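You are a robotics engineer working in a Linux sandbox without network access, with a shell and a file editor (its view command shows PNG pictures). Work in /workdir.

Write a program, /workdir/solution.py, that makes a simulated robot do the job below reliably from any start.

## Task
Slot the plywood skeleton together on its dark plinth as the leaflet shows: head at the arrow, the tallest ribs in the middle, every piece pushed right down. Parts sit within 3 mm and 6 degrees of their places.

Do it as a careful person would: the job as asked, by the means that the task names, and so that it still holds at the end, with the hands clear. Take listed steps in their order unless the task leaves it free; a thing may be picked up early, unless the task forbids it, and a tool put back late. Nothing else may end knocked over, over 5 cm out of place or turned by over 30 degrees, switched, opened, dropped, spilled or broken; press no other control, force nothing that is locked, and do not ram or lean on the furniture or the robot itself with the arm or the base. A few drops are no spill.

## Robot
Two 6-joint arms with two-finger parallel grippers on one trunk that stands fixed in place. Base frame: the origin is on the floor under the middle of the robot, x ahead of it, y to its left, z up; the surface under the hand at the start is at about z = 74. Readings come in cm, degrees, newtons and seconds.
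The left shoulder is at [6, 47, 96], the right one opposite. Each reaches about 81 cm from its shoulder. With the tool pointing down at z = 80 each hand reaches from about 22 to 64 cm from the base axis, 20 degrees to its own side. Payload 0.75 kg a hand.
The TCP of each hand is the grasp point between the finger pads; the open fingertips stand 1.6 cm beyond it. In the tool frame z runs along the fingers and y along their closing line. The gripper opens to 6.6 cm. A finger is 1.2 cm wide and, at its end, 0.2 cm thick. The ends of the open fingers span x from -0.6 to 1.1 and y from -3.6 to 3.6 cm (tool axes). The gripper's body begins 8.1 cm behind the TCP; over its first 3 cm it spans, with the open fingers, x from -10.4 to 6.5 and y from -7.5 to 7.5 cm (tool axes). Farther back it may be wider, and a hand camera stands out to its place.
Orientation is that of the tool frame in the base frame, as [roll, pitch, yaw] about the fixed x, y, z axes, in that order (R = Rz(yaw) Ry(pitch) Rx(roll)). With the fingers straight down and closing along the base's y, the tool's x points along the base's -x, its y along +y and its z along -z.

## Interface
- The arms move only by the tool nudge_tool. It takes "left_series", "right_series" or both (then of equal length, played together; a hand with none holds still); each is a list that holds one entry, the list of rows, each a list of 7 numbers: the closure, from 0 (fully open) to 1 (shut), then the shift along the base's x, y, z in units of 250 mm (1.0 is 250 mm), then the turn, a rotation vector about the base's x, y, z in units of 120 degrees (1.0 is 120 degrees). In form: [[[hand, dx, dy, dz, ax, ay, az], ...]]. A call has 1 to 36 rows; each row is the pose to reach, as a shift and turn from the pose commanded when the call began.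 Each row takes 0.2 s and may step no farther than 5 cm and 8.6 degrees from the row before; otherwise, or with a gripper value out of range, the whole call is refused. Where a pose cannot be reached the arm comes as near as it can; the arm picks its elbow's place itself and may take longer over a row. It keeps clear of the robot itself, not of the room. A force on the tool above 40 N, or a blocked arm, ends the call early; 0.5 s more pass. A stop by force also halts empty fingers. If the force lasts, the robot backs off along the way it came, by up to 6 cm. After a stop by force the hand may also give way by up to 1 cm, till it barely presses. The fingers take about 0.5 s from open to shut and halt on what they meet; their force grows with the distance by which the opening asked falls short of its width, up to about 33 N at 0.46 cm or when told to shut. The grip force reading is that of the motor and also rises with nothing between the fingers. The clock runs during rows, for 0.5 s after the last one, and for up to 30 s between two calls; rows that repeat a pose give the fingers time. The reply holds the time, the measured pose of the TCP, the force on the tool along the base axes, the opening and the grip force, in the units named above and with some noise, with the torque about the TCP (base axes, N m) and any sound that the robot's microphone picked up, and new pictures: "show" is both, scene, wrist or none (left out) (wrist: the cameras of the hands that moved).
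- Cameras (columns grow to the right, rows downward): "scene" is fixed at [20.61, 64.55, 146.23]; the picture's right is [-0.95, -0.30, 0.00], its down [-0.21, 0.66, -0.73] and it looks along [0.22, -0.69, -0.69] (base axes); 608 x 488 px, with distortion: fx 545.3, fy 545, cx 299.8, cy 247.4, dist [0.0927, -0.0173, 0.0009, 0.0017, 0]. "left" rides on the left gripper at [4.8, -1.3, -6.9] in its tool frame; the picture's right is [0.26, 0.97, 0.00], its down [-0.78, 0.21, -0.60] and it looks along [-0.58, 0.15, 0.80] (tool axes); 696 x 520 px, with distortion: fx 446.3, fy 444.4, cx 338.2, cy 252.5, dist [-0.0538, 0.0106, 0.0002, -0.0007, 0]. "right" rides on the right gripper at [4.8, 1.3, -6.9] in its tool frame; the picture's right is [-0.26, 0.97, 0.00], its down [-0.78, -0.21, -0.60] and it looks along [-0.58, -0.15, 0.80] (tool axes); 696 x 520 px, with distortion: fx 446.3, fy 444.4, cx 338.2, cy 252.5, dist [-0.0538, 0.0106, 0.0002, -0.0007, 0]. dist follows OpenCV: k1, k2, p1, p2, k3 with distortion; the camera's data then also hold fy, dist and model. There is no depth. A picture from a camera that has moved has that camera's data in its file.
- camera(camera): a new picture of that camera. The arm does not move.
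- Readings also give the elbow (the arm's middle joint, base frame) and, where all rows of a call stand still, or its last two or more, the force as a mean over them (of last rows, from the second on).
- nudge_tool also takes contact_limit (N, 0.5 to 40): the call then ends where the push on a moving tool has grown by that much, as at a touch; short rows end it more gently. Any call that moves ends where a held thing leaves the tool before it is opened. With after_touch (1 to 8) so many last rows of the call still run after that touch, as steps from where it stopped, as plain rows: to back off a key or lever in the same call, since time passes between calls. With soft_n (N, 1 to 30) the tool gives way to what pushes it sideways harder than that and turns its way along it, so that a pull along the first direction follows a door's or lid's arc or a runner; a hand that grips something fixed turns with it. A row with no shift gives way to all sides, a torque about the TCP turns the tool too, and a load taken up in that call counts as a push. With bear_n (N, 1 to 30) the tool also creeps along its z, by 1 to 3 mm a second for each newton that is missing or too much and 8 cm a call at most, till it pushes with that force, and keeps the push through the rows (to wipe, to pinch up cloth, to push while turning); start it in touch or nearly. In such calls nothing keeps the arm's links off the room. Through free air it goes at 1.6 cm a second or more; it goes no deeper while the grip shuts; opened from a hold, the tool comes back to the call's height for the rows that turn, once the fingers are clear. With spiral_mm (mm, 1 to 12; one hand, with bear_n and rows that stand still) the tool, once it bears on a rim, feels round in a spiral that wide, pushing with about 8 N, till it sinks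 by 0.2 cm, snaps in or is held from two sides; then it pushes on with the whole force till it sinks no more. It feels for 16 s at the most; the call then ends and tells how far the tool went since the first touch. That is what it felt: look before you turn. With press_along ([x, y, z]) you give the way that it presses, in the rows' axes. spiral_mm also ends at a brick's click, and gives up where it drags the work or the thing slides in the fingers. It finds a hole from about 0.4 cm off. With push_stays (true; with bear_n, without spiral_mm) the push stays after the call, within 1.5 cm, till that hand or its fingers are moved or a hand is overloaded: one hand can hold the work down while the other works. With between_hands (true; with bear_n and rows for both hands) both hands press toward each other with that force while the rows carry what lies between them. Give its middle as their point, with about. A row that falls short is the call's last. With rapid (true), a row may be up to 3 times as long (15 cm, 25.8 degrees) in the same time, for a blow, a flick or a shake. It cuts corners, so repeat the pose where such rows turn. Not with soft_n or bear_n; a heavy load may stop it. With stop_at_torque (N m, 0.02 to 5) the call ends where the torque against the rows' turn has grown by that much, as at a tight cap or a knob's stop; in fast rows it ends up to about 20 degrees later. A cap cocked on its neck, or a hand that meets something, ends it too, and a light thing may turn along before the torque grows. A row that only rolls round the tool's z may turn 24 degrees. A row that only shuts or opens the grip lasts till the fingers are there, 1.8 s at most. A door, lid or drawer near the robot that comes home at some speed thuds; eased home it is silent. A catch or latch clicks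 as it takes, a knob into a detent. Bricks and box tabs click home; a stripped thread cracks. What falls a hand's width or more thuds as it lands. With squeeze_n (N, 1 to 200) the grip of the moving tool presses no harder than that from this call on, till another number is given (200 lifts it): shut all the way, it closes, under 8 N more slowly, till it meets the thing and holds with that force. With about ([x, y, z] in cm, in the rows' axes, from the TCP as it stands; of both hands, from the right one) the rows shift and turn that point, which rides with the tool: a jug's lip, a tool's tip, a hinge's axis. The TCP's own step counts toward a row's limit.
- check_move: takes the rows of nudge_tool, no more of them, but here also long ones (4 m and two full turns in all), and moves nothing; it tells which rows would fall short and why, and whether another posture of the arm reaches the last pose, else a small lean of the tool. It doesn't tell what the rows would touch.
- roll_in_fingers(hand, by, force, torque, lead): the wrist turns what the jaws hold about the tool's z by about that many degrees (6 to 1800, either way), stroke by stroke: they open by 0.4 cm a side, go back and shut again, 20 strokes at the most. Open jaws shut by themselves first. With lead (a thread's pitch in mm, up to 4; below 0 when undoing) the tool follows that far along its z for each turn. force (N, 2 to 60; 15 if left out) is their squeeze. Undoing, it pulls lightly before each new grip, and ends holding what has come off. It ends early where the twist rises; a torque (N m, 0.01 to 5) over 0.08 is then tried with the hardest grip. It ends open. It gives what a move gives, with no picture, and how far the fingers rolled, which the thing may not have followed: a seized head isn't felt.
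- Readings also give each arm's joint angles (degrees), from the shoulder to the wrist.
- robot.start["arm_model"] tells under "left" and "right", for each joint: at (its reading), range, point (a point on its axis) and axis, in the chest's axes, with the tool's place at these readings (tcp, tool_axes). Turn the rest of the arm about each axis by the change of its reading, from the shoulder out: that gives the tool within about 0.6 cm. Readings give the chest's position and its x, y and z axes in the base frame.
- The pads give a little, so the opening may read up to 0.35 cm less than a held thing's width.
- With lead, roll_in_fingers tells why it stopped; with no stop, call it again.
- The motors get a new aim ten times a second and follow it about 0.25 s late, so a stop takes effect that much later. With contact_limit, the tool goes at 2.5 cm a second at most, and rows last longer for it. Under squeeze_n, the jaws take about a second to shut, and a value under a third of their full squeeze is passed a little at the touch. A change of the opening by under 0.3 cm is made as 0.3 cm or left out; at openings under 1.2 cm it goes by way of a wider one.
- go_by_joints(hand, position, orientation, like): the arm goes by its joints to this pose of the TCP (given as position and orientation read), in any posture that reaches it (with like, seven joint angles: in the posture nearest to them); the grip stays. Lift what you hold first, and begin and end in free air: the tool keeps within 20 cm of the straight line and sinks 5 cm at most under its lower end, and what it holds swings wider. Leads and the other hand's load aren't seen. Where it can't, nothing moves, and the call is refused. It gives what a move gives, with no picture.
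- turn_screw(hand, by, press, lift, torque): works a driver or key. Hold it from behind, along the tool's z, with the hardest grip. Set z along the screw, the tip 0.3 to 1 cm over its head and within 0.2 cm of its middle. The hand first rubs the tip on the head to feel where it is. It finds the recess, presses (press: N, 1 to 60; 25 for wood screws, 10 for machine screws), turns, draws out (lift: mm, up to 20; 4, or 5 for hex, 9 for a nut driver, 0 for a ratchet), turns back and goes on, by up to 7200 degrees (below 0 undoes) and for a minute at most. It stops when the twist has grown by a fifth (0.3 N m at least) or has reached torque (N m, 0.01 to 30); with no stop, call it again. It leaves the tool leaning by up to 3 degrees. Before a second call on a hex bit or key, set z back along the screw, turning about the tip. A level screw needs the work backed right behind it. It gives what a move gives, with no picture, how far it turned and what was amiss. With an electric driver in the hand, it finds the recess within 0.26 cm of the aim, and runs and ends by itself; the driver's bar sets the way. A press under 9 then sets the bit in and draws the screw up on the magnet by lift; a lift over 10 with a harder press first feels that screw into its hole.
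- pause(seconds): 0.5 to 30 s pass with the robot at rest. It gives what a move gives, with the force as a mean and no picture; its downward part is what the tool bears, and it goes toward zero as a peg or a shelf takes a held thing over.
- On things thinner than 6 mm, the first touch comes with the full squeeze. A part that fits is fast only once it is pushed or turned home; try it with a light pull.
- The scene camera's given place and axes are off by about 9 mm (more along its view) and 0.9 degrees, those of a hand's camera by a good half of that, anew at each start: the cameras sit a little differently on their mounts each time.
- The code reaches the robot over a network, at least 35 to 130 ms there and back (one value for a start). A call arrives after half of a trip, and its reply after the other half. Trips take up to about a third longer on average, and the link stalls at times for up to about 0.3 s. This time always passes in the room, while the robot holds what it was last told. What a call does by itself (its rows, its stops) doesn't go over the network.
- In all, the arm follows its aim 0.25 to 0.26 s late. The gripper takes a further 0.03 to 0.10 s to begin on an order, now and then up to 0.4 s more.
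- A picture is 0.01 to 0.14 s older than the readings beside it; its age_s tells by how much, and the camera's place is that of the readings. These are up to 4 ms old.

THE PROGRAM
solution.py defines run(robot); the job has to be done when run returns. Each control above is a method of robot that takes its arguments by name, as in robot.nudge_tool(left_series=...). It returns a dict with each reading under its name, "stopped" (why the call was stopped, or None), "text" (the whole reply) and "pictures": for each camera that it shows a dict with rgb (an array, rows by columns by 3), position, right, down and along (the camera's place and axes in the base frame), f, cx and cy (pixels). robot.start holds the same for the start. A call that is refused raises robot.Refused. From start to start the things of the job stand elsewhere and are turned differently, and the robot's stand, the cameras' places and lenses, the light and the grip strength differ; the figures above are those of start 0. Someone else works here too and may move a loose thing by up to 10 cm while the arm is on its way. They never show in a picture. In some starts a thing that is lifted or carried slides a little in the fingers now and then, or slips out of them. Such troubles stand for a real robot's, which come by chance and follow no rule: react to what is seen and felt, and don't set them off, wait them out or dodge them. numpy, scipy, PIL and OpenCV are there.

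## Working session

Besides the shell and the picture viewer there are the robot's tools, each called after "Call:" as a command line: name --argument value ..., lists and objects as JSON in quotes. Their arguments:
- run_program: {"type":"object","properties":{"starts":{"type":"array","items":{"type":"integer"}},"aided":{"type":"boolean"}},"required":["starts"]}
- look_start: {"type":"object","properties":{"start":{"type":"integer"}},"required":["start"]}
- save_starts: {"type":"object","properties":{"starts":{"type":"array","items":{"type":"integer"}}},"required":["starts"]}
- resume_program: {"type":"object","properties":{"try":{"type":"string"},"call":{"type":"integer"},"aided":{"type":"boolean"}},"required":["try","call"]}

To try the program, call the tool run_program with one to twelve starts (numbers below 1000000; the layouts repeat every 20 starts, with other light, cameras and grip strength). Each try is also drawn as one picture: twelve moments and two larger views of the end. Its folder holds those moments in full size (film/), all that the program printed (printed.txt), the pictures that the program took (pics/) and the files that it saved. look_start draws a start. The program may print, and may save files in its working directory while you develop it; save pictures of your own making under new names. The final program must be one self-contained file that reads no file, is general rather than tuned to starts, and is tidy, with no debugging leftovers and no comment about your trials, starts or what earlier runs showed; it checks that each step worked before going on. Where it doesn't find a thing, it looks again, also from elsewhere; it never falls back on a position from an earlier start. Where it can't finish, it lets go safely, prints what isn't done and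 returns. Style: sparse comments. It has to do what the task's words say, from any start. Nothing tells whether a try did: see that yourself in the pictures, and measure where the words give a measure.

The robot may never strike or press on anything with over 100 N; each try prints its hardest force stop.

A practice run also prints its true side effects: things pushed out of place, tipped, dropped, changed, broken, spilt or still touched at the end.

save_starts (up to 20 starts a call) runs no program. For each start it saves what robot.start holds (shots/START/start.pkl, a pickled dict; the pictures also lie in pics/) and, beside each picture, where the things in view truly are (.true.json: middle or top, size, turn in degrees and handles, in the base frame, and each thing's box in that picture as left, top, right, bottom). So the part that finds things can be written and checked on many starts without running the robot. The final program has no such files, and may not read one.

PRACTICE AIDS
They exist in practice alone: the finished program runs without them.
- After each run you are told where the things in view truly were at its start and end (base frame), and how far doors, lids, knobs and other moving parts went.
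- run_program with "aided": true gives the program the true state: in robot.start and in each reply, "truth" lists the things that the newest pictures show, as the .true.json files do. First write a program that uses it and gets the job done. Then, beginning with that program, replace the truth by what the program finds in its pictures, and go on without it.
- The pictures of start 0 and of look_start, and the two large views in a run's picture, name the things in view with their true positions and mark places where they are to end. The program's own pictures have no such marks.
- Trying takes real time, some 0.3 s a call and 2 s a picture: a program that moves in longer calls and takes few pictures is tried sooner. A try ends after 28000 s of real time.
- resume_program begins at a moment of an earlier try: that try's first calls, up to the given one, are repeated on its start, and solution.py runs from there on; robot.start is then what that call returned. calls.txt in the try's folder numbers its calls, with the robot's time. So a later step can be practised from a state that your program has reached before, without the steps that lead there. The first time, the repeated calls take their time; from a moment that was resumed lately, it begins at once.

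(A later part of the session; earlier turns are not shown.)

```bash
cd /workdir; cat src/f_find.py src/g_room.py
```

```text
# ---------------------------------------------------------------- finding things

CELL = 0.4
GRID_X, GRID_Y = np.arange(14, 82, CELL), np.arange(-60, 60, CELL)
ON_TABLE = np.array([1, 1, 0.01, 0.03, 0.03, 3.0])
IN_GROOVE = np.array([0.35, 0.04, 0.01, 1.2, 0.2, 0.6])
NUDGED = np.array([0.15, 0.15, 0.005, 0.02, 0.02, 0.7])
SEATED = np.array([0.06, 0.06, 0.15, 1.5, 1.2, 1.5])


def recalled(world, views):
    """Yields the views, each with the arms as they stood when it was taken."""
    now = world.reply
    try:
        for view in views:
            world.read(view.reply)
            yield view
    finally:
        world.read(now)


def mosaic(world, views, colours, height):
    """How much each spot at that height above the table shows one of the colours."""
    total, count = 0.4 * 0.05, 0.05
    for view in recalled(world, views):
        shade = np.max([view.colours[colour] for colour in colours], 0)
        value, seen = view.plan(shade, inv(world.table.pose()) @ view.arm.camera.pose(), GRID_X[:, None], GRID_Y, height)
        total, count = total + value * seen, count + seen
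    return (total / count).astype(np.float32)


def best_places(layers, count, yaws):
    """Matches layers of (map, [(polygon, weight)]) at all places; gives scores with poses on the table."""
    reach = int(max(norm(polygon, axis=1).max() for _, areas in layers for polygon, _ in areas) / CELL) + 1
    scores = []
    for yaw in yaws:
        score = 0
        for shade, areas in layers:
            kernel = np.zeros((2 * reach + 1,) * 2, np.float32)
            for polygon, weight in areas:
                mask = np.zeros(kernel.shape, np.uint8)
                corners = (np.array(polygon) @ rot((0, 0, yaw))[:2, :2].T / CELL + reach)[:, ::-1]
                cv2.fillPoly(mask, [np.round(corners * 16).astype(np.int32)], 1, shift=4)
                kernel += mask * np.float32(weight / mask.sum())
            score = score + cv2.filter2D(shade, -1, kernel, borderType=cv2.BORDER_CONSTANT)
        scores.append(score)
    scores, places = np.array(scores), []
    for _ in range(count):
        k, i, j = np.unravel_index(scores.argmax(), scores.shape)
        places.append((scores[k, i, j], shift(GRID_X[i], GRID_Y[j]) @ turn(z=yaws[k])))
        scores[abs((yaws - yaws[k] + 180) % 360 - 180) < 25, max(i - 6, 0):i + 7, max(j - 6, 0):j + 7] = -9
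    return places


def framed(width, depth, rim=1.0):
    """A filled rectangle that counts for a match, in a frame that counts against it."""
    sides = [(rectangle(k * (width + rim + 0.4) / 2, 0, rim, depth), -0.2) for k in (1, -1)]
    sides += [(rectangle(0, k * (depth + rim + 0.4) / 2, width, rim), -0.2) for k in (1, -1)]
    return [(rectangle(0, 0, width - 0.4, depth - 0.4), 1)] + sides


def plinth_places(world, views):
    yaws = np.arange(0, 360, 4)
    layers = [(mosaic(world, views, ['brown'], 1.4), framed(22.4, 10.8)),
              (mosaic(world, views, ['white'], 1.4), [(rectangle(-4.2, -4, 6.4, 1.6), 0.5)])]
    return best_places(layers, 2, yaws)


def rack_places(world, views, body):
    shade = mosaic(world, views, ['grey', 'wood'], body.shape.top)
    return best_places([(shade, framed(body.shape.length, body.shape.width))], 4, np.arange(-90, 90, 3))


def leaflet_places(world, views):
    areas = [(rectangle(2, 0, 3.6, 41), 1), (rectangle(-2, 0, 3.6, 41), -1)]
    areas += [(rectangle(1, y, 2, 3), -0.2) for y in (-23, 23)]
    return best_places([(mosaic(world, views, ['white'], 0), areas)], 2, np.arange(-60, 61, 3))


def holder_places(world, views):
    def stripe(x0, x1, weight):
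        return [(rectangle((x0 + x1) / 2, y, x1 - x0, 0.5), weight * w) for y, w in ((0, 1), (2.5, -0.25), (-2.5, -0.25))]

    upper = stripe(-15, 10, 1) + stripe(13, 18, -0.2) + stripe(-20, -16.5, -0.2)
    lower = stripe(8, 16, 0.4) + stripe(-18, -13, -0.2)
    layers = [(mosaic(world, views, ['wood'], z), areas) for z, areas in ((3.8, upper), (1.5, lower))]
    return best_places(layers, 4, np.arange(0, 360, 3))


def shown(view, shape, T):
    """A measure of how much of the shape is in the picture."""
    u = view.pixels(apply(inv(view.arm.camera.pose()) @ T, shape.points))
    return np.mean(view.inside(u) & view.at(view.free, u)) * np.ptp(u, axis=0).max() ** 0.3


def confirm(world, views, body, places, fitted, sigma=1.0, least=0.55):
    """Puts the body at that one of the places where its edges fit best."""
    def fit(place):
        body.attach(world.table, place, ON_TABLE * (sigma, sigma, 1, 1, 1, sigma))
        return sum(share or 0 for view in recalled(world, views) for share in world.observe(view, fitted).values())

    before, best, every = world.snapshot(), (least, None), views
    for _, place in places:
        if any(other.parent is world.table and other is not body and other.shape.colour != 'wood' and
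               other.shape.distance(apply(inv(other.local()) @ place, [(0, 0, 1)]), 2) < 2 for other in world.bodies):
            continue
        views = best_views(world, every, fitted[0].shape, world.table.pose() @ place @ fitted[0].offset(body), 3)
        score = fit(place) / len(views)
        if score > best[0]:
            best = score, world.snapshot()
        world.restore(before)
    if best[1]:
        world.restore(best[1])
    return bool(best[1])


def best_views(world, views, shape, T, count):
    ranks = [shown(view, shape, T) for view in recalled(world, views)]
    return [views[i] for i in np.argsort(ranks)[::-1][:count]]


def refit(world, views, bodies):
    """Fits the bodies in all the views; gives those that do not fit where they should show."""
    shares = [world.observe(view, bodies) for view in recalled(world, views)]
    return [body for body in bodies if np.mean([s[body] for s in shares if s[body] is not None] or 1) < 0.3]


def still_there(world, views, body):
    if body.parent:
        body.loosen(NUDGED * 2)
    return bool(body.parent) and not refit(world, best_views(world, views, body.shape, body.pose(), 4), [body])


def weigh(world, views, part):
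    """Fits the piece, and gives the evidence that it is there."""
    vote = 0
    for view in recalled(world, views):
        world.observe(view, [part], 0.4)
        vote += world.evidence(view, part, part.shape)
    return vote


def name_parts(world, views, racks, parts):
    """Matches the pieces to the outlines that stand in the racks' grooves."""
    x, z = np.meshgrid(np.arange(-5, 5, 0.2), np.arange(1.3, 13, 0.2))
    grooves = [(rack, shift(0, y, rack.shape.floor)) for rack in racks for y in rack.shape.grooves]
    wood = [[] for _ in grooves]
    for view in recalled(world, views):
        for found, (rack, local) in zip(wood, grooves):
            value, seen = view.plan(view.colours['wood'], inv(rack.pose() @ local) @ view.arm.camera.pose(), x, 0, z)
            found.append(np.where(seen, value, 0.8))
    wood = [np.sort(found, 0)[:2].mean(0) - 0.5 for found in wood]

    def mask(name, way, along):
        corners = (SHAPES[name].outline * (way, 1) + (along + 5, -1.3)) / 0.2
        return cv2.fillPoly(np.zeros(x.shape, np.uint8), [np.round(corners * 16).astype(np.int32)], 1, shift=4)

    def stand(part, g, s):
        (rack, local), (way, along) = grooves[g], stands[s]
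        part.attach(rack, local @ shift(along) @ turn(z=180 * (way < 0)), IN_GROOVE)

    names = np.array([part.name for part in parts])
    stands = [(way, along) for way in (1, -1) for along in np.arange(-2.4, 2.5, 0.2)]
    scores = {name: np.einsum('gij,sij->gs', wood, [mask(name, *stand) for stand in stands]) for name in sorted(set(names))}
    table = np.array([scores[name].max(1) for name in names])
    tenants = {g: parts[k] for g, k in zip(*linear_sum_assignment(-table.T))}
    for g, part in tenants.items():
        stand(part, g, scores[part.name][g].argmax())
    refit(world, views, list(tenants.values()))

    # The outlines overlap, so the likelier names are then weighed by their edges.
    before, votes, ways = world.snapshot(), np.full(table.shape, -999.0), {}
    for g, part in tenants.items():
        best = best_views(world, views, part.shape, part.pose(), 5)
        for name in (name for name in scores if name == part.name or scores[name][g].max() > table[:, g].max() - 60):
            part.shape = SHAPES[name]
            halves = np.arange(len(stands)).reshape(2, -1)[:1 + (name not in SYMMETRIC)]
            for s in (half[scores[name][g, half].argmax()] for half in halves):
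                stand(part, g, s)
                ways[name, g] = max(ways.get((name, g), (-999, 0)), (weigh(world, best, part), s))
                votes[names == name, g] = ways[name, g][0]
                world.restore(before)
        part.shape = SHAPES[part.name]
    for part in parts:
        part.parent = None
    for g, k in zip(*linear_sum_assignment(-np.maximum(votes, 0).T)):
        if votes[k, g] > 0:
            stand(parts[k], g, ways[names[k], g][1])
    refit(world, views, [part for part in parts if part.parent])
    return votes, table


def face_arrow(world, views, body):
    """Turns the plinth round if its white arrow shows at the other end."""
    inner = np.array([[4, 1, 1], [2, 2, 2], [1, 3, 2], [1, 2, 3]]) @ np.array(ARROW) / 6
    contrast = 0
    for view in recalled(world, views):
        camera = inv(body.pose()) @ view.arm.camera.pose()
        for way in (1, -1):
            white, seen = view.plan(view.colours['white'], camera, *(way * inner.T), 1.4)
            contrast += way * (white * seen).sum()
    if contrast < 0:
        body.attach(world.table, body.local() @ turn(z=180), ON_TABLE * 0.3)
    return abs(contrast) > 1.5


def find_plinth(world, views, body):
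    """Finds the plinth in one view, then brings the others into line with it, which calibrates the arms."""
    found = [(plinth_places(world, [view]), view) for view in views]
    before, best = world.snapshot(), (0.5, None)
    for places, first in sorted(found, key=lambda item: -item[0][0][0])[:4]:
        if confirm(world, [first], body, places, [body], 3, 0.85):
            shares = {}
            for least in (0.88, 0.88, 0.7):
                rest = [view for view in best_views(world, views, body.shape, body.pose(), None) if not shares.get(view)]
                shares.update({view: world.observe(view, [body], least)[body] for view in recalled(world, rest)})
            score = min(np.mean([share for view, share in shares.items() if share is not None and view.arm is arm] or 0)
                        for arm in world.arms)
            best = max(best, (score, world.snapshot()), key=lambda item: item[0])
        world.restore(before)
        if best[0] > 0.85:
            break
    if best[1]:
        world.restore(best[1])
    return bool(best[1]) and face_arrow(world, views, body)


def find_rack(world, views, body):
    """Finds a rack, and then how far it extends."""
    body.shape = rack(7)
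    if not confirm(world, views, body, rack_places(world, views, body), [body]):
        return False
    options = [(rack(count), shift(y=3.6 * k)) for count, ks in ((7, (-1, 0, 1)), (8, (-1.5, -0.5, 0.5, 1.5))) for k in ks]
    scores = np.zeros(len(options))
    for view in recalled(world, views):
        if world.observe(view, [body])[body]:
            scores += [world.evidence(view, body, *option) for option in options]
    body.shape, local = options[scores.argmax()]
    body.attach(world.table, body.local() @ local, ON_TABLE * 0.2)
    return True


# ---------------------------------------------------------------- ways through the room

class Room:
    """What an arm has to keep clear of."""

    def __init__(self, arm, without=(), alone=False, moved=()):
        world, other = arm.world, arm.world.other(arm)
        poses = {body: body.pose() for body in world.known() if body.parent is not arm and body not in without}
        poses.update(moved)
        things = [(body.shape, T) for body, T in poses.items()] + [(TRUNK, np.eye(4))]
        self.things = [(shape, inv(T)) for shape, T in things]
        corners = [apply(T, np.vstack([face for face, _ in shape.faces])) for shape, T in things]
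        self.boxes = np.array([(c.min(0), c.max(0)) for c in corners]).reshape(-1, 2, 3)
        self.floor = world.table.pose()[2, 3]
        self.top = max([self.floor + 13] + [c[:, 2].max() for c, (s, _) in zip(corners, things) if s.colour == 'wood'])
        self.arm, self.others = arm, []
        if not alone:
            self.avoid(other, [other.q])

    def avoid(self, other, postures, thickness=2.5, cloud=None):
        cloud = other.cloud() if cloud is None else cloud
        hands = np.vstack([apply(other.hand(q)[0], cloud) for q in postures])
        links = np.vstack([other.links(q) for q in postures])
        self.others = [(cKDTree(hands), thickness), (cKDTree(links), 4.5 + thickness)]

    def apart(self, q):
        """How far the arm's links keep from the other arm."""
        links = self.arm.links(q)
        return min([tree.query(links)[0].min() - thickness - 4.5 for tree, thickness in self.others], default=9)

    def admits(self, T, spare=0):
        """Whether the arm reaches the pose with its links clear of the other arm."""
        return (q := self.arm.reach(T)) is not None and self.apart(q) > spare

    def clearance(self, points, within=4.0):
        least = min(within, points[:, 2].min() - self.floor)
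        near = ((self.boxes[:, 0] < points.max(0) + least) & (self.boxes[:, 1] > points.min(0) - least)).all(1)
        for i in np.flatnonzero(near):
            low, high = self.boxes[i]
            close = points[((points > low - max(least, 0)) & (points < high + max(least, 0))).all(1)]
            if len(close):
                least = min(least, self.things[i][0].distance(apply(self.things[i][1], close), max(least, 0.01)))
        for tree, thickness in self.others:
            least = min(least, tree.query(points[::2], distance_upper_bound=within + thickness)[0].min() - thickness)
        return least


def within_reach(arm, T):
    """The pose, drawn toward the shoulder if it lies too far out."""
    way = apply(T, WRIST) - arm.pivots[1]
    far = np.sqrt(max((LONGEST - 1.5) ** 2 - way[2] ** 2, 100))
    return pose(way * (1, 1, 0) * min(far / norm(way[:2]) - 1, 0)) @ T


def climb(arm, room, cloud, q):
    """Postures that lead up from q, each step where there is most room, and how low the hand reaches in each."""
    def step(x, y):
        after = arm.solve(within_reach(arm, shift(x, y, 2.5) @ T), postures[-1])[0]
        return room.clearance(apply(arm.hand(after)[0], cloud), 2.4) - 0.1 * np.hypot(x, y), after

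    postures, bottoms = [q], []
    while True:
        T = arm.hand(postures[-1])[0]
        bottoms.append(apply(T, cloud)[:, 2].min())
        if bottoms[-1] > room.top + 7 or len(postures) > 10:
            return postures, np.array(bottoms)
        steps = [step(0, 0)]
        steps += [step(x, y) for x, y in ((0.7, 0), (-0.7, 0), (0, 0.7), (0, -0.7)) if steps[0][0] < 2.3]
        postures.append(max(steps, key=lambda item: item[0])[1])


def routes(arm, end, room, cloud):
    """Lists of postures from here to the end, the better ones first. A load is carried as low as may be."""
    distance = norm(offset(arm.pose(), arm.hand(end)[0]) * (1, 1, 0.3, 0.2, 0.2, 0.2))
    if distance < 10:
        yield [arm.q, end]
    climbs, random = [climb(arm, room, cloud, q) for q in (arm.q, end)], np.random.default_rng(0)

    def up_to(level):
        return [postures[:1 + (bottoms < level).sum()] for postures, bottoms in climbs]

    low = np.arange(max(bottoms[0] for _, bottoms in climbs) - 0.5, room.top + 7, 2.5)
    for level in [*low[:9 * bool(arm.load())], room.top + 2, room.top + 6, *low]:
        out, back = up_to(level)
        yield out + back[::-1]
    for _ in range(40):
        ends, aside = up_to(room.top + random.uniform(-8, 8)), pose(random.normal((-6, 8 * arm.sign, 2), (7, 7, 3)))
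        middle = [arm.solve(within_reach(arm, aside @ arm.hand(way[-1])[0]), way[-1])[0] for way in ends]
        yield ends[0] + middle + ends[1][::-1]


def paced(arm, corners, room, cloud, margins, wanted):
    """Rows of joint angles through the corners, shorter where things are near; None if the way is not free."""
    marks = np.array([apply(arm.hand(q)[0], box((0, 6), (0, 6), (0, -20))) for q in corners])
    lengths = np.maximum(norm(np.diff(marks, axis=0), axis=2).max(1), abs(np.diff(corners, axis=0)).max(1) / 2.2)
    along = np.r_[0, np.cumsum(lengths + 1e-6)]
    path, s, step = [], 0, 0.8
    while s < along[-1]:
        s = min(s + step, along[-1])
        path.append(np.array([np.interp(s, along, angles) for angles in np.transpose(corners)]))
        free = min(room.clearance(apply(arm.hand(path[-1])[0], cloud)), room.apart(path[-1]))
        if free < min(wanted, margins[0] - 0.25 + 0.1 * s, margins[1] - 0.25 + 0.1 * (along[-1] - s)):
            return None
        step = min(np.clip(free, 0.8, 3.4), step + 0.7, 0.8 + 0.4 * (along[-1] - s))
    return path


def free_way(arm, goal, thickness=2.5):
    end, other = arm.reach(goal), arm.world.other(arm)
    if end is None:
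        raise Trouble(f'the {arm.side} arm cannot reach there')
    room, cloud = Room(arm, alone=True), arm.cloud()
    room.avoid(other, [other.q], thickness)
    margins = [min(room.clearance(apply(T, cloud)), room.apart(q)) for T, q in ((arm.pose(), arm.q), (goal, end))]
    for wanted, give in ((1.8, 0), (0.7, 0.3)):
        for corners in routes(arm, end, room, cloud):
            if path := paced(arm, corners, room, cloud, np.subtract(margins, give), wanted):
                return path


def travel(arm, goal):
    if not (path := free_way(arm, goal) or free_way(arm, goal, 1.3)):
        raise Trouble(f'the {arm.side} arm finds no free way')
    arm.glide(path)


def first_free(arm, poses, room, cloud, wanted):
    for T in (within_reach(arm, T) for T in poses):
        if room.clearance(apply(T, cloud)) > wanted and arm.reach(T) is not None:
            return T
    raise Trouble(f'the {arm.side} arm finds no room there')


def park(arm):
    """Sends the arm off to the side; the other one goes first if it bars the way."""
    def rest(mover):
        return hand_at((30, 34 * mover.sign, 103), -25 * mover.sign, 5)

    for mover in (arm, arm.world.other(arm)):
        if min(arm.miss(rest(arm)), mover.miss(rest(mover))) > 3 and (path := free_way(mover, rest(mover))):
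            mover.glide(path)
    if arm.miss(rest(arm)) > 3:
        travel(arm, rest(arm))


def make_way(arm, poses):
    """Sends the other arm off if it stands near the way through these poses."""
    room, cloud = Room(arm, arm.world.bodies), arm.cloud()
    postures = [arm.q] + [arm.solve(within_reach(arm, raised(T, h)), arm.home)[0] for T in poses for h in (10, 0)]
    passed = [q for a, b in zip(postures, postures[1:]) for q in np.linspace(a, b, 5)[1:]]
    if min(min(room.clearance(apply(arm.hand(q)[0], cloud), 2), room.apart(q)) for q in passed) < 2:
        park(arm.world.other(arm))


def looking_at(arm, point, yaw, dip, distance):
    """The hand's pose that shows the point a little below the open fingers."""
    camera = pose(point) @ turn(z=yaw) @ turn(y=90 + dip) @ shift(z=-distance) @ turn(y=-7) @ turn(z=90)
    return camera @ inv(arm.camera.local())


def vantage(arm, frame, subjects, keep_off=(), unlike=()):
    """A free pose from which the camera measures the subjects well at the frame, above all along its y.

    The other hand is to pass the poses `keep_off`, and is taken to stand at the first of them.
    """
    world, other, point = arm.world, arm.world.other(arm), frame[:3, 3]
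    room, cloud, scene = Room(arm), arm.cloud(), world.known()
    room.avoid(other, [other.q] + [other.solve(T, other.q)[0] for T in keep_off])
    ground = room.boxes[[shape.colour in ('grey', 'brown', 'wood') for shape, _ in room.things], :, 1]
    way = point - arm.pivots[1]
    ahead, options = np.arctan2(way[1], way[0]) / RAD, []
    for aside, dip in itertools.product(range(-60, 61, 20), (28, 42, 58)):
        for distance in (15, 18, 22, 27, 33):
            T = looking_at(arm, point, ahead + aside, dip, distance)
            P = apply(T, cloud)
            unknown = (P[:, 1] < ground.min()) | (P[:, 1] > ground.max())
            if P[unknown, 2].min(initial=999) > room.floor + 13 and room.clearance(P, 2.1) > 2 and room.admits(T, 2):
                options.append(T)
                break
    stand = next(iter(keep_off), other.pose())
    poses = [stand @ body.local() if body.parent is other else body.pose() for body in scene]
    items = [(body.shape, T) for body, T in zip(scene, poses)] + other.pieces(stand)
    wooden = np.array([shape.colour == 'wood' for shape, _ in items] + [False] * 4)

    def doubt(T):
        to_camera, view, total = inv(T @ arm.camera.local()), arm.view, 0
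        view.render([(shape, to_camera @ M) for shape, M in items + arm.pieces(T)])
        for group in subjects:
            information = np.diag(np.repeat((10.0, 0.2), 3))
            for i in map(scene.index, group):
                P, N, bare = view.samples(items[i][0], to_camera @ poses[i], i, real=False)
                if len(P) >= 20:
                    u, G = view.motion(apply(inv(frame) @ poses[i], P), to_camera @ frame)
                    G, weight = (G * N[..., None]).sum(1), np.where(wooden[view.at(view.item, u + 2 * N)], 0.2, 1)
                    information += without_swell(G, weight * 4 / max(1, len(P) / 100), bare).T @ G
            total += np.diag(np.linalg.inv(information)) @ (0.3, 1, 0.3, 0.001, 0.001, 0.001)
        return total * (1 + 8 * any(norm(offset(T, old)[3:]) < 25 for old in unlike))

    if not options:
        raise Trouble(f'the {arm.side} camera finds no place to look from')
    return min(options, key=doubt)
```

```bash
cd /workdir; cat src/h_plan.py src/i_job.py
```

```text
# ---------------------------------------------------------------- places and grips

class Place:
    """Where a piece is to sit on a base. It first meets something `lead` above that, near its point `seat`."""

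    def __init__(self, name, base, nominal, seat, lead, supports=()):
        self.name, self.base, self.nominal, self.lead, self.supports = name, base, nominal, lead, supports
        self.seat, self.part = np.array([0, 0, seat]), None
        self.overhangs = bool(supports) and abs(nominal[0, 3]) > 9

    def pose(self):
        shifts = []
        for support in self.supports:
            joint = apply(inv(support.nominal) @ self.nominal, self.seat) * (1, 0, 1)
            shifts.append(apply(support.part.offset(self.base), joint) - apply(support.nominal, joint))
        return self.base.pose() @ pose(np.mean(shifts or [np.zeros(3)], 0)) @ self.nominal

    def fill(self, part):
        """Takes the piece to sit here. From the backbone on, the skeleton's pieces go with one another."""
        parent = self.supports[0].part if len(self.supports) == 1 else self.base
        self.part = part.attach(parent, inv(parent.pose()) @ self.pose(), SEATED * 1.5, pose(self.seat))
        for legs in self.supports if len(self.supports) == 2 else ():
            legs.part.attach(part, inv(part.pose()) @ legs.part.pose(), SEATED, shift(z=5.5))

    def vacate(self):
        for body in self.part.family()[::-1]:
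            body.attach(self.base, body.offset(self.base), SEATED)
        self.part = None

    def error(self, part):
        return untwist(about(-self.seat, inv(self.pose()) @ part.pose()))

    def takes(self, part):
        error = self.error(part)
        return abs(error[2]) < 0.3 and norm(error[:2]) < 0.35 and norm(error[3:]) < 6.5


def leaflet_steps(base):
    def across(name, x, z, seat, lead, supports=()):
        return Place(name, base, shift(x, 0, z) @ turn(z=90), seat, lead, supports)

    legs = [across('pair of legs', x, 0.5, 0, 0.9) for x in (-9, 9)]
    spine = [Place('backbone', base, shift(z=5), 1, 2.6, legs)]
    ribs = [[across(name, way * x, 4, 3.6, 2.8, spine) for way in (-1, 1)] for name, x in zip(RIBS, (1, 3, 5, 7))]
    tails = [across('tail bone', x, z, 1.5, 2.8, spine) for x, z in ((14, 4.2), (11.6, 5.2))]
    neck = [across('neck crosspiece', -13.4, 7.2, 1.4, 2.4, spine)]
    skulls = [Place('skull half', base, shift(-13.4, y, 7.6), 1.4, 2.4, neck) for y in (-1.4, 1.4)]
    return [legs, spine, *ribs, tails[:1], tails[1:], neck, skulls]


def free_grooves(part, racks):
    middle = (part.shape.outline[:, 0].max() + part.shape.outline[:, 0].min()) / 2
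    places = []
    for rack in racks:
        shape = rack.shape
        taken = [body.local()[1, 3] for body in part.world.bodies if body.parent is rack and body is not part]
        places += [Place(part.name, rack, shift(0, y, shape.floor) @ turn(z=yaw) @ shift(-middle), 0, shape.top - shape.floor)
                   for y in shape.grooves if all(abs(y - other) > 1 for other in taken)
                   for yaw in (0, 180)[:1 + (part.name not in SYMMETRIC)]]
    return places


# Spots to grip, in the piece's plane: x, z, the width across its edges (0: by its faces) and a cost.
SPOTS = {name: [(0, height - 1.5, 1.35, 0) if height > 8 else (0, height - 0.75, 0, 1.2),
                (0, height - 1.3, 0, 0.6), (1.5, 3.6, 0, 0.9), (1.9, 2.8, 0, 1.1)] for name, height in RIBS.items()}
SPOTS.update({'pair of legs': [(0, 4.2, 0, 0), (1.8, 4.2, 0, 0.6)],
              'backbone': [(x, 2.05, 0, (x / 6) ** 2) for x in (0, 2, -2, 4, -4, 6, -6)],
              'tail bone': [(0, 3.1, 0, 0), (1.1, 1, 0, 0.8)],
              'neck crosspiece': [(0, 1.4, 5, 0), (1.5, 1, 0, 0.8)],
              'skull half': [(-1.3, 2, 0, 0), (-0.3, 2.7, 0, 0.6), (-2.9, 1.9, 0, 0.8)]})


class Grip:
    """The hand's pose in the piece's frame, and the side from which it comes.

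    A leaning hand turns the piece square to its pads.
    """

    def __init__(self, held, width, cost, lean=0, away=(0, 0, 1)):
        self.held, self.local, self.width, self.cost, self.away = held, held @ turn(x=lean), width, cost, np.array(away)
        self.opening, self.release = min(width + 1.3, OPEN), width + 0.65

    def backed(self, distance):
        return pose(self.away * distance) @ self.local


def upright_grips(name):
    leans = (0, 5, -5, 10, -10, 15, -15) if name == 'backbone' else (0,)
    for (x, z, width, cost), yaw, tilt, lean in itertools.product(SPOTS[name], (0, 180), range(0, 61, 5), leans):
        for side in (1, -1) if name in SYMMETRIC and x else (1,):
            held = hand_at((side * x, 0, z), yaw + 90 * (width > 0), tilt)
            yield Grip(held, width or PLY, cost + (tilt / 45) ** 2 + (lean / 7) ** 2, lean)


class Move:
    """One arm takes a piece with a grip and brings it to a place, perhaps turned round."""

    def __init__(self, arm, part, grip, place, flip, cost):
        self.arm, self.part, self.grip, self.place, self.flip, self.cost = arm, part, grip, place, flip, cost


def best_move(arm, part, start, places, grips, room=None):
    """The cheapest way for the arm to bring the piece to one of the places, from the start pose or from its hand."""
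    flips = [np.eye(4)] + [turn(z=180)] * (part.name in SYMMETRIC)
    targets = [(place, flip, place.pose() @ flip) for place in places for flip in flips]
    options = []
    for grip in grips:
        first = [start @ grip.backed(h) for h in (0, 2.5) if start is not None]
        far = max(map(arm.stretch, first), default=0)
        for place, flip, target in targets if far < LONGEST + 2 else ():
            second = [raised(target @ grip.held, h) for h in (0.15, place.lead + 1.2)]
            stretch = max(far, *map(arm.stretch, second))
            way = second[0][:3, 3] - arm.pivots[1]
            easy = hand_at(way, np.arctan2(way[1], way[0]) / RAD, 20)
            if stretch < LONGEST + 2:
                twisted = max(norm(offset(easy, T)[3:]) for T in first[:1] + second[:1])
                cost = grip.cost + ramp(stretch, 54, 62) ** 2 * 1.5 + (twisted / 130) ** 2
                options.append((Move(arm, part, grip, place, flip, cost), first, second))
    empty, best, seen = Room(arm, [part], alone=True), None, {}
    room = room or Room(arm, alone=True, moved={part: start} if start is not None else {})
    for move, first, second in sorted(options, key=lambda option: option[0].cost):
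        limit = best.cost if best else 9
        if move.cost > limit:
            break
        if move.grip not in seen:
            cloud = arm.cloud(move.grip.opening, False)
            free = min((room.clearance(apply(T, cloud), 0.6) for T in first), default=0.6)
            seen[move.grip] = free if free > 0.2 and all(room.admits(T) for T in first) else -1
        free = seen[move.grip]
        if free > 0.2:
            cloud = arm.cloud(move.grip.release, False)
            free = min(free, *(empty.clearance(apply(T, cloud), 0.6) for T in second))
        move.cost += 3 * (0.6 - free) + 6 * max(0.1 - free, 0)
        if free > -0.15 and move.cost < limit and all(empty.admits(T) for T in second):
            best = move
    return best


def plan(world, parts, places, racks):
    """The moves that bring one of the pieces to one of the places, by way of a free groove if need be."""
    def direct(part, start):
        moves = (best_move(arm, part, start, places, upright_grips(part.name)) for arm in world.arms)
        return [move for move in moves if move]

    plans = [[move] for part in parts for move in direct(part, part.pose())]
    for part in parts if min([moves[0].cost for moves in plans], default=9) > 3.5 else ():
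        for groove in sorted(free_grooves(part, racks), key=lambda groove: abs(groove.pose()[1, 3]))[:6]:
            for last in direct(part, groove.pose()):
                first = best_move(world.other(last.arm), part, part.pose(), [groove], upright_grips(part.name))
                plans += [[first, last]] if first else []
    if not plans:
        raise Trouble(f'no arm can bring the {places[0].name} to its place')
    return min(plans, key=lambda moves: sum(move.cost + 1 for move in moves))


# ---------------------------------------------------------------- taking and fitting pieces

TIPPED = np.array([0.01, 0.01, 0.01, 0.3, 1.2, 0.3])
LEAN = 10


def see(arm, base, part, doubt, frame=np.eye(4)):
    """Takes a picture and fits the base with what stands on it, and then the piece, more loosely if need be."""
    world, view = arm.world, arm.world.look(arm)
    bodies = [body for body in base.family() if body is not part] + [part]
    for body in bodies:
        body.loosen(NUDGED * 0.05 if body is base else SEATED * 0.1)
    shares = world.observe(view, bodies)
    for factor in (1, 3):
        if shares[part] == 0:
            before = world.snapshot()
            part.loosen(doubt * factor, frame)
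            shares.update(world.observe(view, [part], 0.65))
            if not shares[part]:
                world.restore(before)
    return shares


def pick(move):
    arm, part, grip, base = move.arm, move.part, move.grip, move.part.root()

    def hand(distance):
        return part.pose() @ grip.backed(distance)

    make_way(arm, [hand(0)])
    travel(arm, first_free(arm, map(hand, np.arange(4, 30, 1.5)), Room(arm), arm.cloud(OPEN), 2))
    arm.open()
    base.loosen(NUDGED)
    part.loosen(IN_GROOVE * (0.3, 1, 1, 1, 1, 1))
    shares = see(arm, base, part, SEATED * 1.5)
    if not (shares[base] or shares[part]) or shares[part] == 0:
        raise Trouble(f'the {part.name} is not where it was')
    arm.jaws(grip.opening)
    travel(arm, hand(2.5))
    arm.settle(hand(2.5), 0.2, tries=2)
    arm.move(hand(0.05), 0.7)
    arm.settle(hand(0), 0.13, tries=3)
    arm.jaws(0)
    if not -0.4 < arm.gap - grip.width < 0.25:
        raise Trouble(f'the fingers did not close on the {part.name}')
    slip = untwist(inv(arm.pose()) @ hand(0)) * (1, 0, 1, 0, 1, 0)
    arm.hold(part, twist(slip) @ inv(grip.held))
    arm.move(raised(arm.pose(), 3.2), 0.6)
    base.loosen(NUDGED)


def lay_down(arm):
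    """Lowers the load onto a free spot of the table and lets it go."""
    room, cloud, here = Room(arm), arm.cloud(), arm.pose()
    height = here[2, 3] + room.floor + 0.15 - apply(here, cloud)[:, 2].min()
    room.floor -= 20
    spots = [pose((x, y, height), here[:3, :3]) for x in range(34, 57, 3) for y in range(-24, 25, 3)]
    for T in sorted(spots, key=lambda T: -room.clearance(apply(T, cloud), 8)):
        if room.admits(T) and room.admits(raised(T, 3)):
            travel(arm, raised(T, 3))
            arm.move(T, 0.5, False)
            arm.load().parent = None
            return arm.jaws(arm.gap + 2)
    raise Trouble(f'the {arm.side} arm finds no spot to put its load down')


class Fitting:
    """Sets a held piece into its place, while the other hand's camera watches."""

    def __init__(self, move):
        self.move, self.arm, self.part, self.place = move, move.arm, move.part, move.place
        self.world, self.base, self.lead = move.arm.world, move.place.base, move.place.lead
        self.watcher, self.vantages = self.world.other(self.arm), []
        T = self.place.pose()
        self.way = np.sign(T[:3, 1] @ (self.arm.pivots[1] - T[:3, 3]))
        self.slant = (0, 0) if self.place.supports else (-0.28, LEAN)

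    def hand(self, lift, aside=0.0, lean=0.0):
        leaning = about((0, self.way * PLY / 2, 0), turn(x=-self.way * lean))
        return self.place.pose() @ shift(0, self.way * aside, lift) @ leaning @ inv(self.part.local())

    def error(self):
        return self.place.error(self.part) * (1, self.way, 1, 1, 1, 1)

    def settle(self, goal, tries, free=True):
        self.arm.settle(goal, 0.08, apply(self.part.local(), self.place.seat), tries, free)

    def see(self, arm):
        return see(arm, self.base, self.part, IN_HAND * 2, inv(self.part.local()))

    def look(self):
        """Looks after a touch; gives the piece's shift and turn from its place."""
        self.base.loosen(NUDGED)
        self.part.loosen(IN_HAND, inv(self.part.local()))
        self.world.P[self.arm.wander, self.arm.wander] += np.diag(WANDER ** 2)
        for support in self.place.supports:
            support.part.loosen(SEATED, pose(support.seat))
        if self.place.overhangs:
            spine = next(body for body in self.base.family() if body.name == 'backbone')
            spine.loosen(TIPPED, shift(9 * np.sign(self.place.nominal[0, 3]), 0, -4))
        self.see(self.watcher)
        return self.error()

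    def arrive(self):
        poses = [self.hand(self.lead + h, *self.slant) for h in np.arange(1.5, 30)]
        above = first_free(self.arm, poses, Room(self.arm, alone=True), self.arm.cloud(), 0.9)
        make_way(self.arm, [above])
        travel(self.arm, above)

    def watch(self, poses=()):
        """Brings the other camera to a place that it has not had yet."""
        frame = self.place.pose() @ pose(self.place.seat + (0, 0, min(self.lead, 1)))
        others = [body for body in self.base.family() if body is not self.part]
        self.vantages.append(vantage(self.watcher, frame, [[self.part], others], poses, self.vantages))
        travel(self.watcher, self.vantages[-1])
        self.watcher.open()
        self.base.loosen(NUDGED)

    def sight(self):
        for _ in range(3):
            self.watch([self.hand(min(self.lead, 1.5), *self.slant), self.hand(self.lead, *self.slant), self.hand(0)])
            self.see(self.arm)
            shares = self.see(self.watcher)
            if shares.pop(self.part) and np.mean([share for share in shares.values() if share is not None] or 0) > 0.4:
                return
        raise Trouble(f'the {self.part.name} or its place does not show where it should')

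    def hover(self):
        self.arm.move(self.hand(self.lead + 0.45, *self.slant))
        self.see(self.arm)
        self.see(self.watcher)
        self.settle(self.hand(self.lead + 0.4, *self.slant), 5)

    def into_slot(self, aside):
        self.arm.move(self.hand(1.7), 0.4, False)
        self.look()
        self.settle(self.hand(1.6, aside), 3, False)
        if not self.place.overhangs:
            self.arm.move(self.hand(0.1, aside), 0.3, False)
            return self.look()[2] < 0.6
        self.arm.jaws(0, 1)  # held this lightly, a blocked piece slides in the fingers rather than tip the skeleton
        for lift in (0.75, 0.55, 0.35, 0.15):
            self.arm.move(self.hand(min(lift, self.error()[2] - 0.05), aside * (lift > 0.6)), 0.2, False)
            expected, height = self.error()[2], self.look()[2]
            if height < 0.25 or height > max(expected + 0.15, 0.85):
                break
        return height < 0.6

    def into_mortise(self):
        """Leans the piece so that its lower edge dips in, slides it to the far wall and rights it there."""
        def glide(*stations):
            self.arm.follow([self.hand(self.lead + z, y, lean) for y, z, lean in stations], False)

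        glide(*((y, z, LEAN) for y, z in ((-0.28, 0.1), (-0.26, -0.15), (-0.1, -0.3), (0.15, -0.4), (0.4, -0.45))))
        push = 0.4
        while (error := self.look())[1] < -0.07 and push < 1:
            push += 0.3
            glide((push, -0.45, LEAN))
        if abs(error[0]) > 0.22 or abs(error[1]) > 0.2:
            return False
        glide(*((push * k, z, lean) for k, z, lean in
                ((1, -0.5, 8), (0.9, -0.55, 6), (0.8, -0.6, 4), (0.7, -0.7, 2), (0.5, -0.8, 0), (0.2, -0.9, 0))))
        return self.look()[2] < self.lead - 0.3

    def let_go(self):
        arm, part, place = self.arm, self.part, self.place
        if not place.overhangs:
            arm.move(self.hand(-0.3), 0.3, False)
        back = (part.pose() @ self.move.flip)[:3, :3] @ self.move.grip.away
        place.fill(part)
        arm.jaws(self.move.grip.release)
        arm.move(within_reach(arm, pose(3 * back) @ arm.pose()), 0.7)
        self.base.loosen(NUDGED)
        for again in range(3):
            if again:
                park(arm)
                self.watch()
                part.loosen(SEATED, pose(place.seat))
            if see(self.watcher, self.base, part, SEATED * 2, pose(place.seat))[part] and place.takes(part):
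                return
        place.vacate()
        raise Trouble(f'the {part.name} does not sit in its place')

    def run(self):
        arm = self.arm
        arm.hold(self.part, self.part.local() @ self.move.flip)
        self.arrive()
        for attempt, aside in enumerate((0, 0, 0.2, -0.2, 0, 0.3, -0.3, 0)):
            if attempt in (0, 1, 4):
                self.sight()
            self.hover()
            if self.into_slot(aside) if self.place.supports else self.into_mortise():
                return self.let_go()
            arm.jaws(0)
            arm.move(raised(arm.pose(), self.lead + 0.5 - self.error()[2]), 0.5, False)
        raise Trouble(f'the {self.part.name} does not go in')
```

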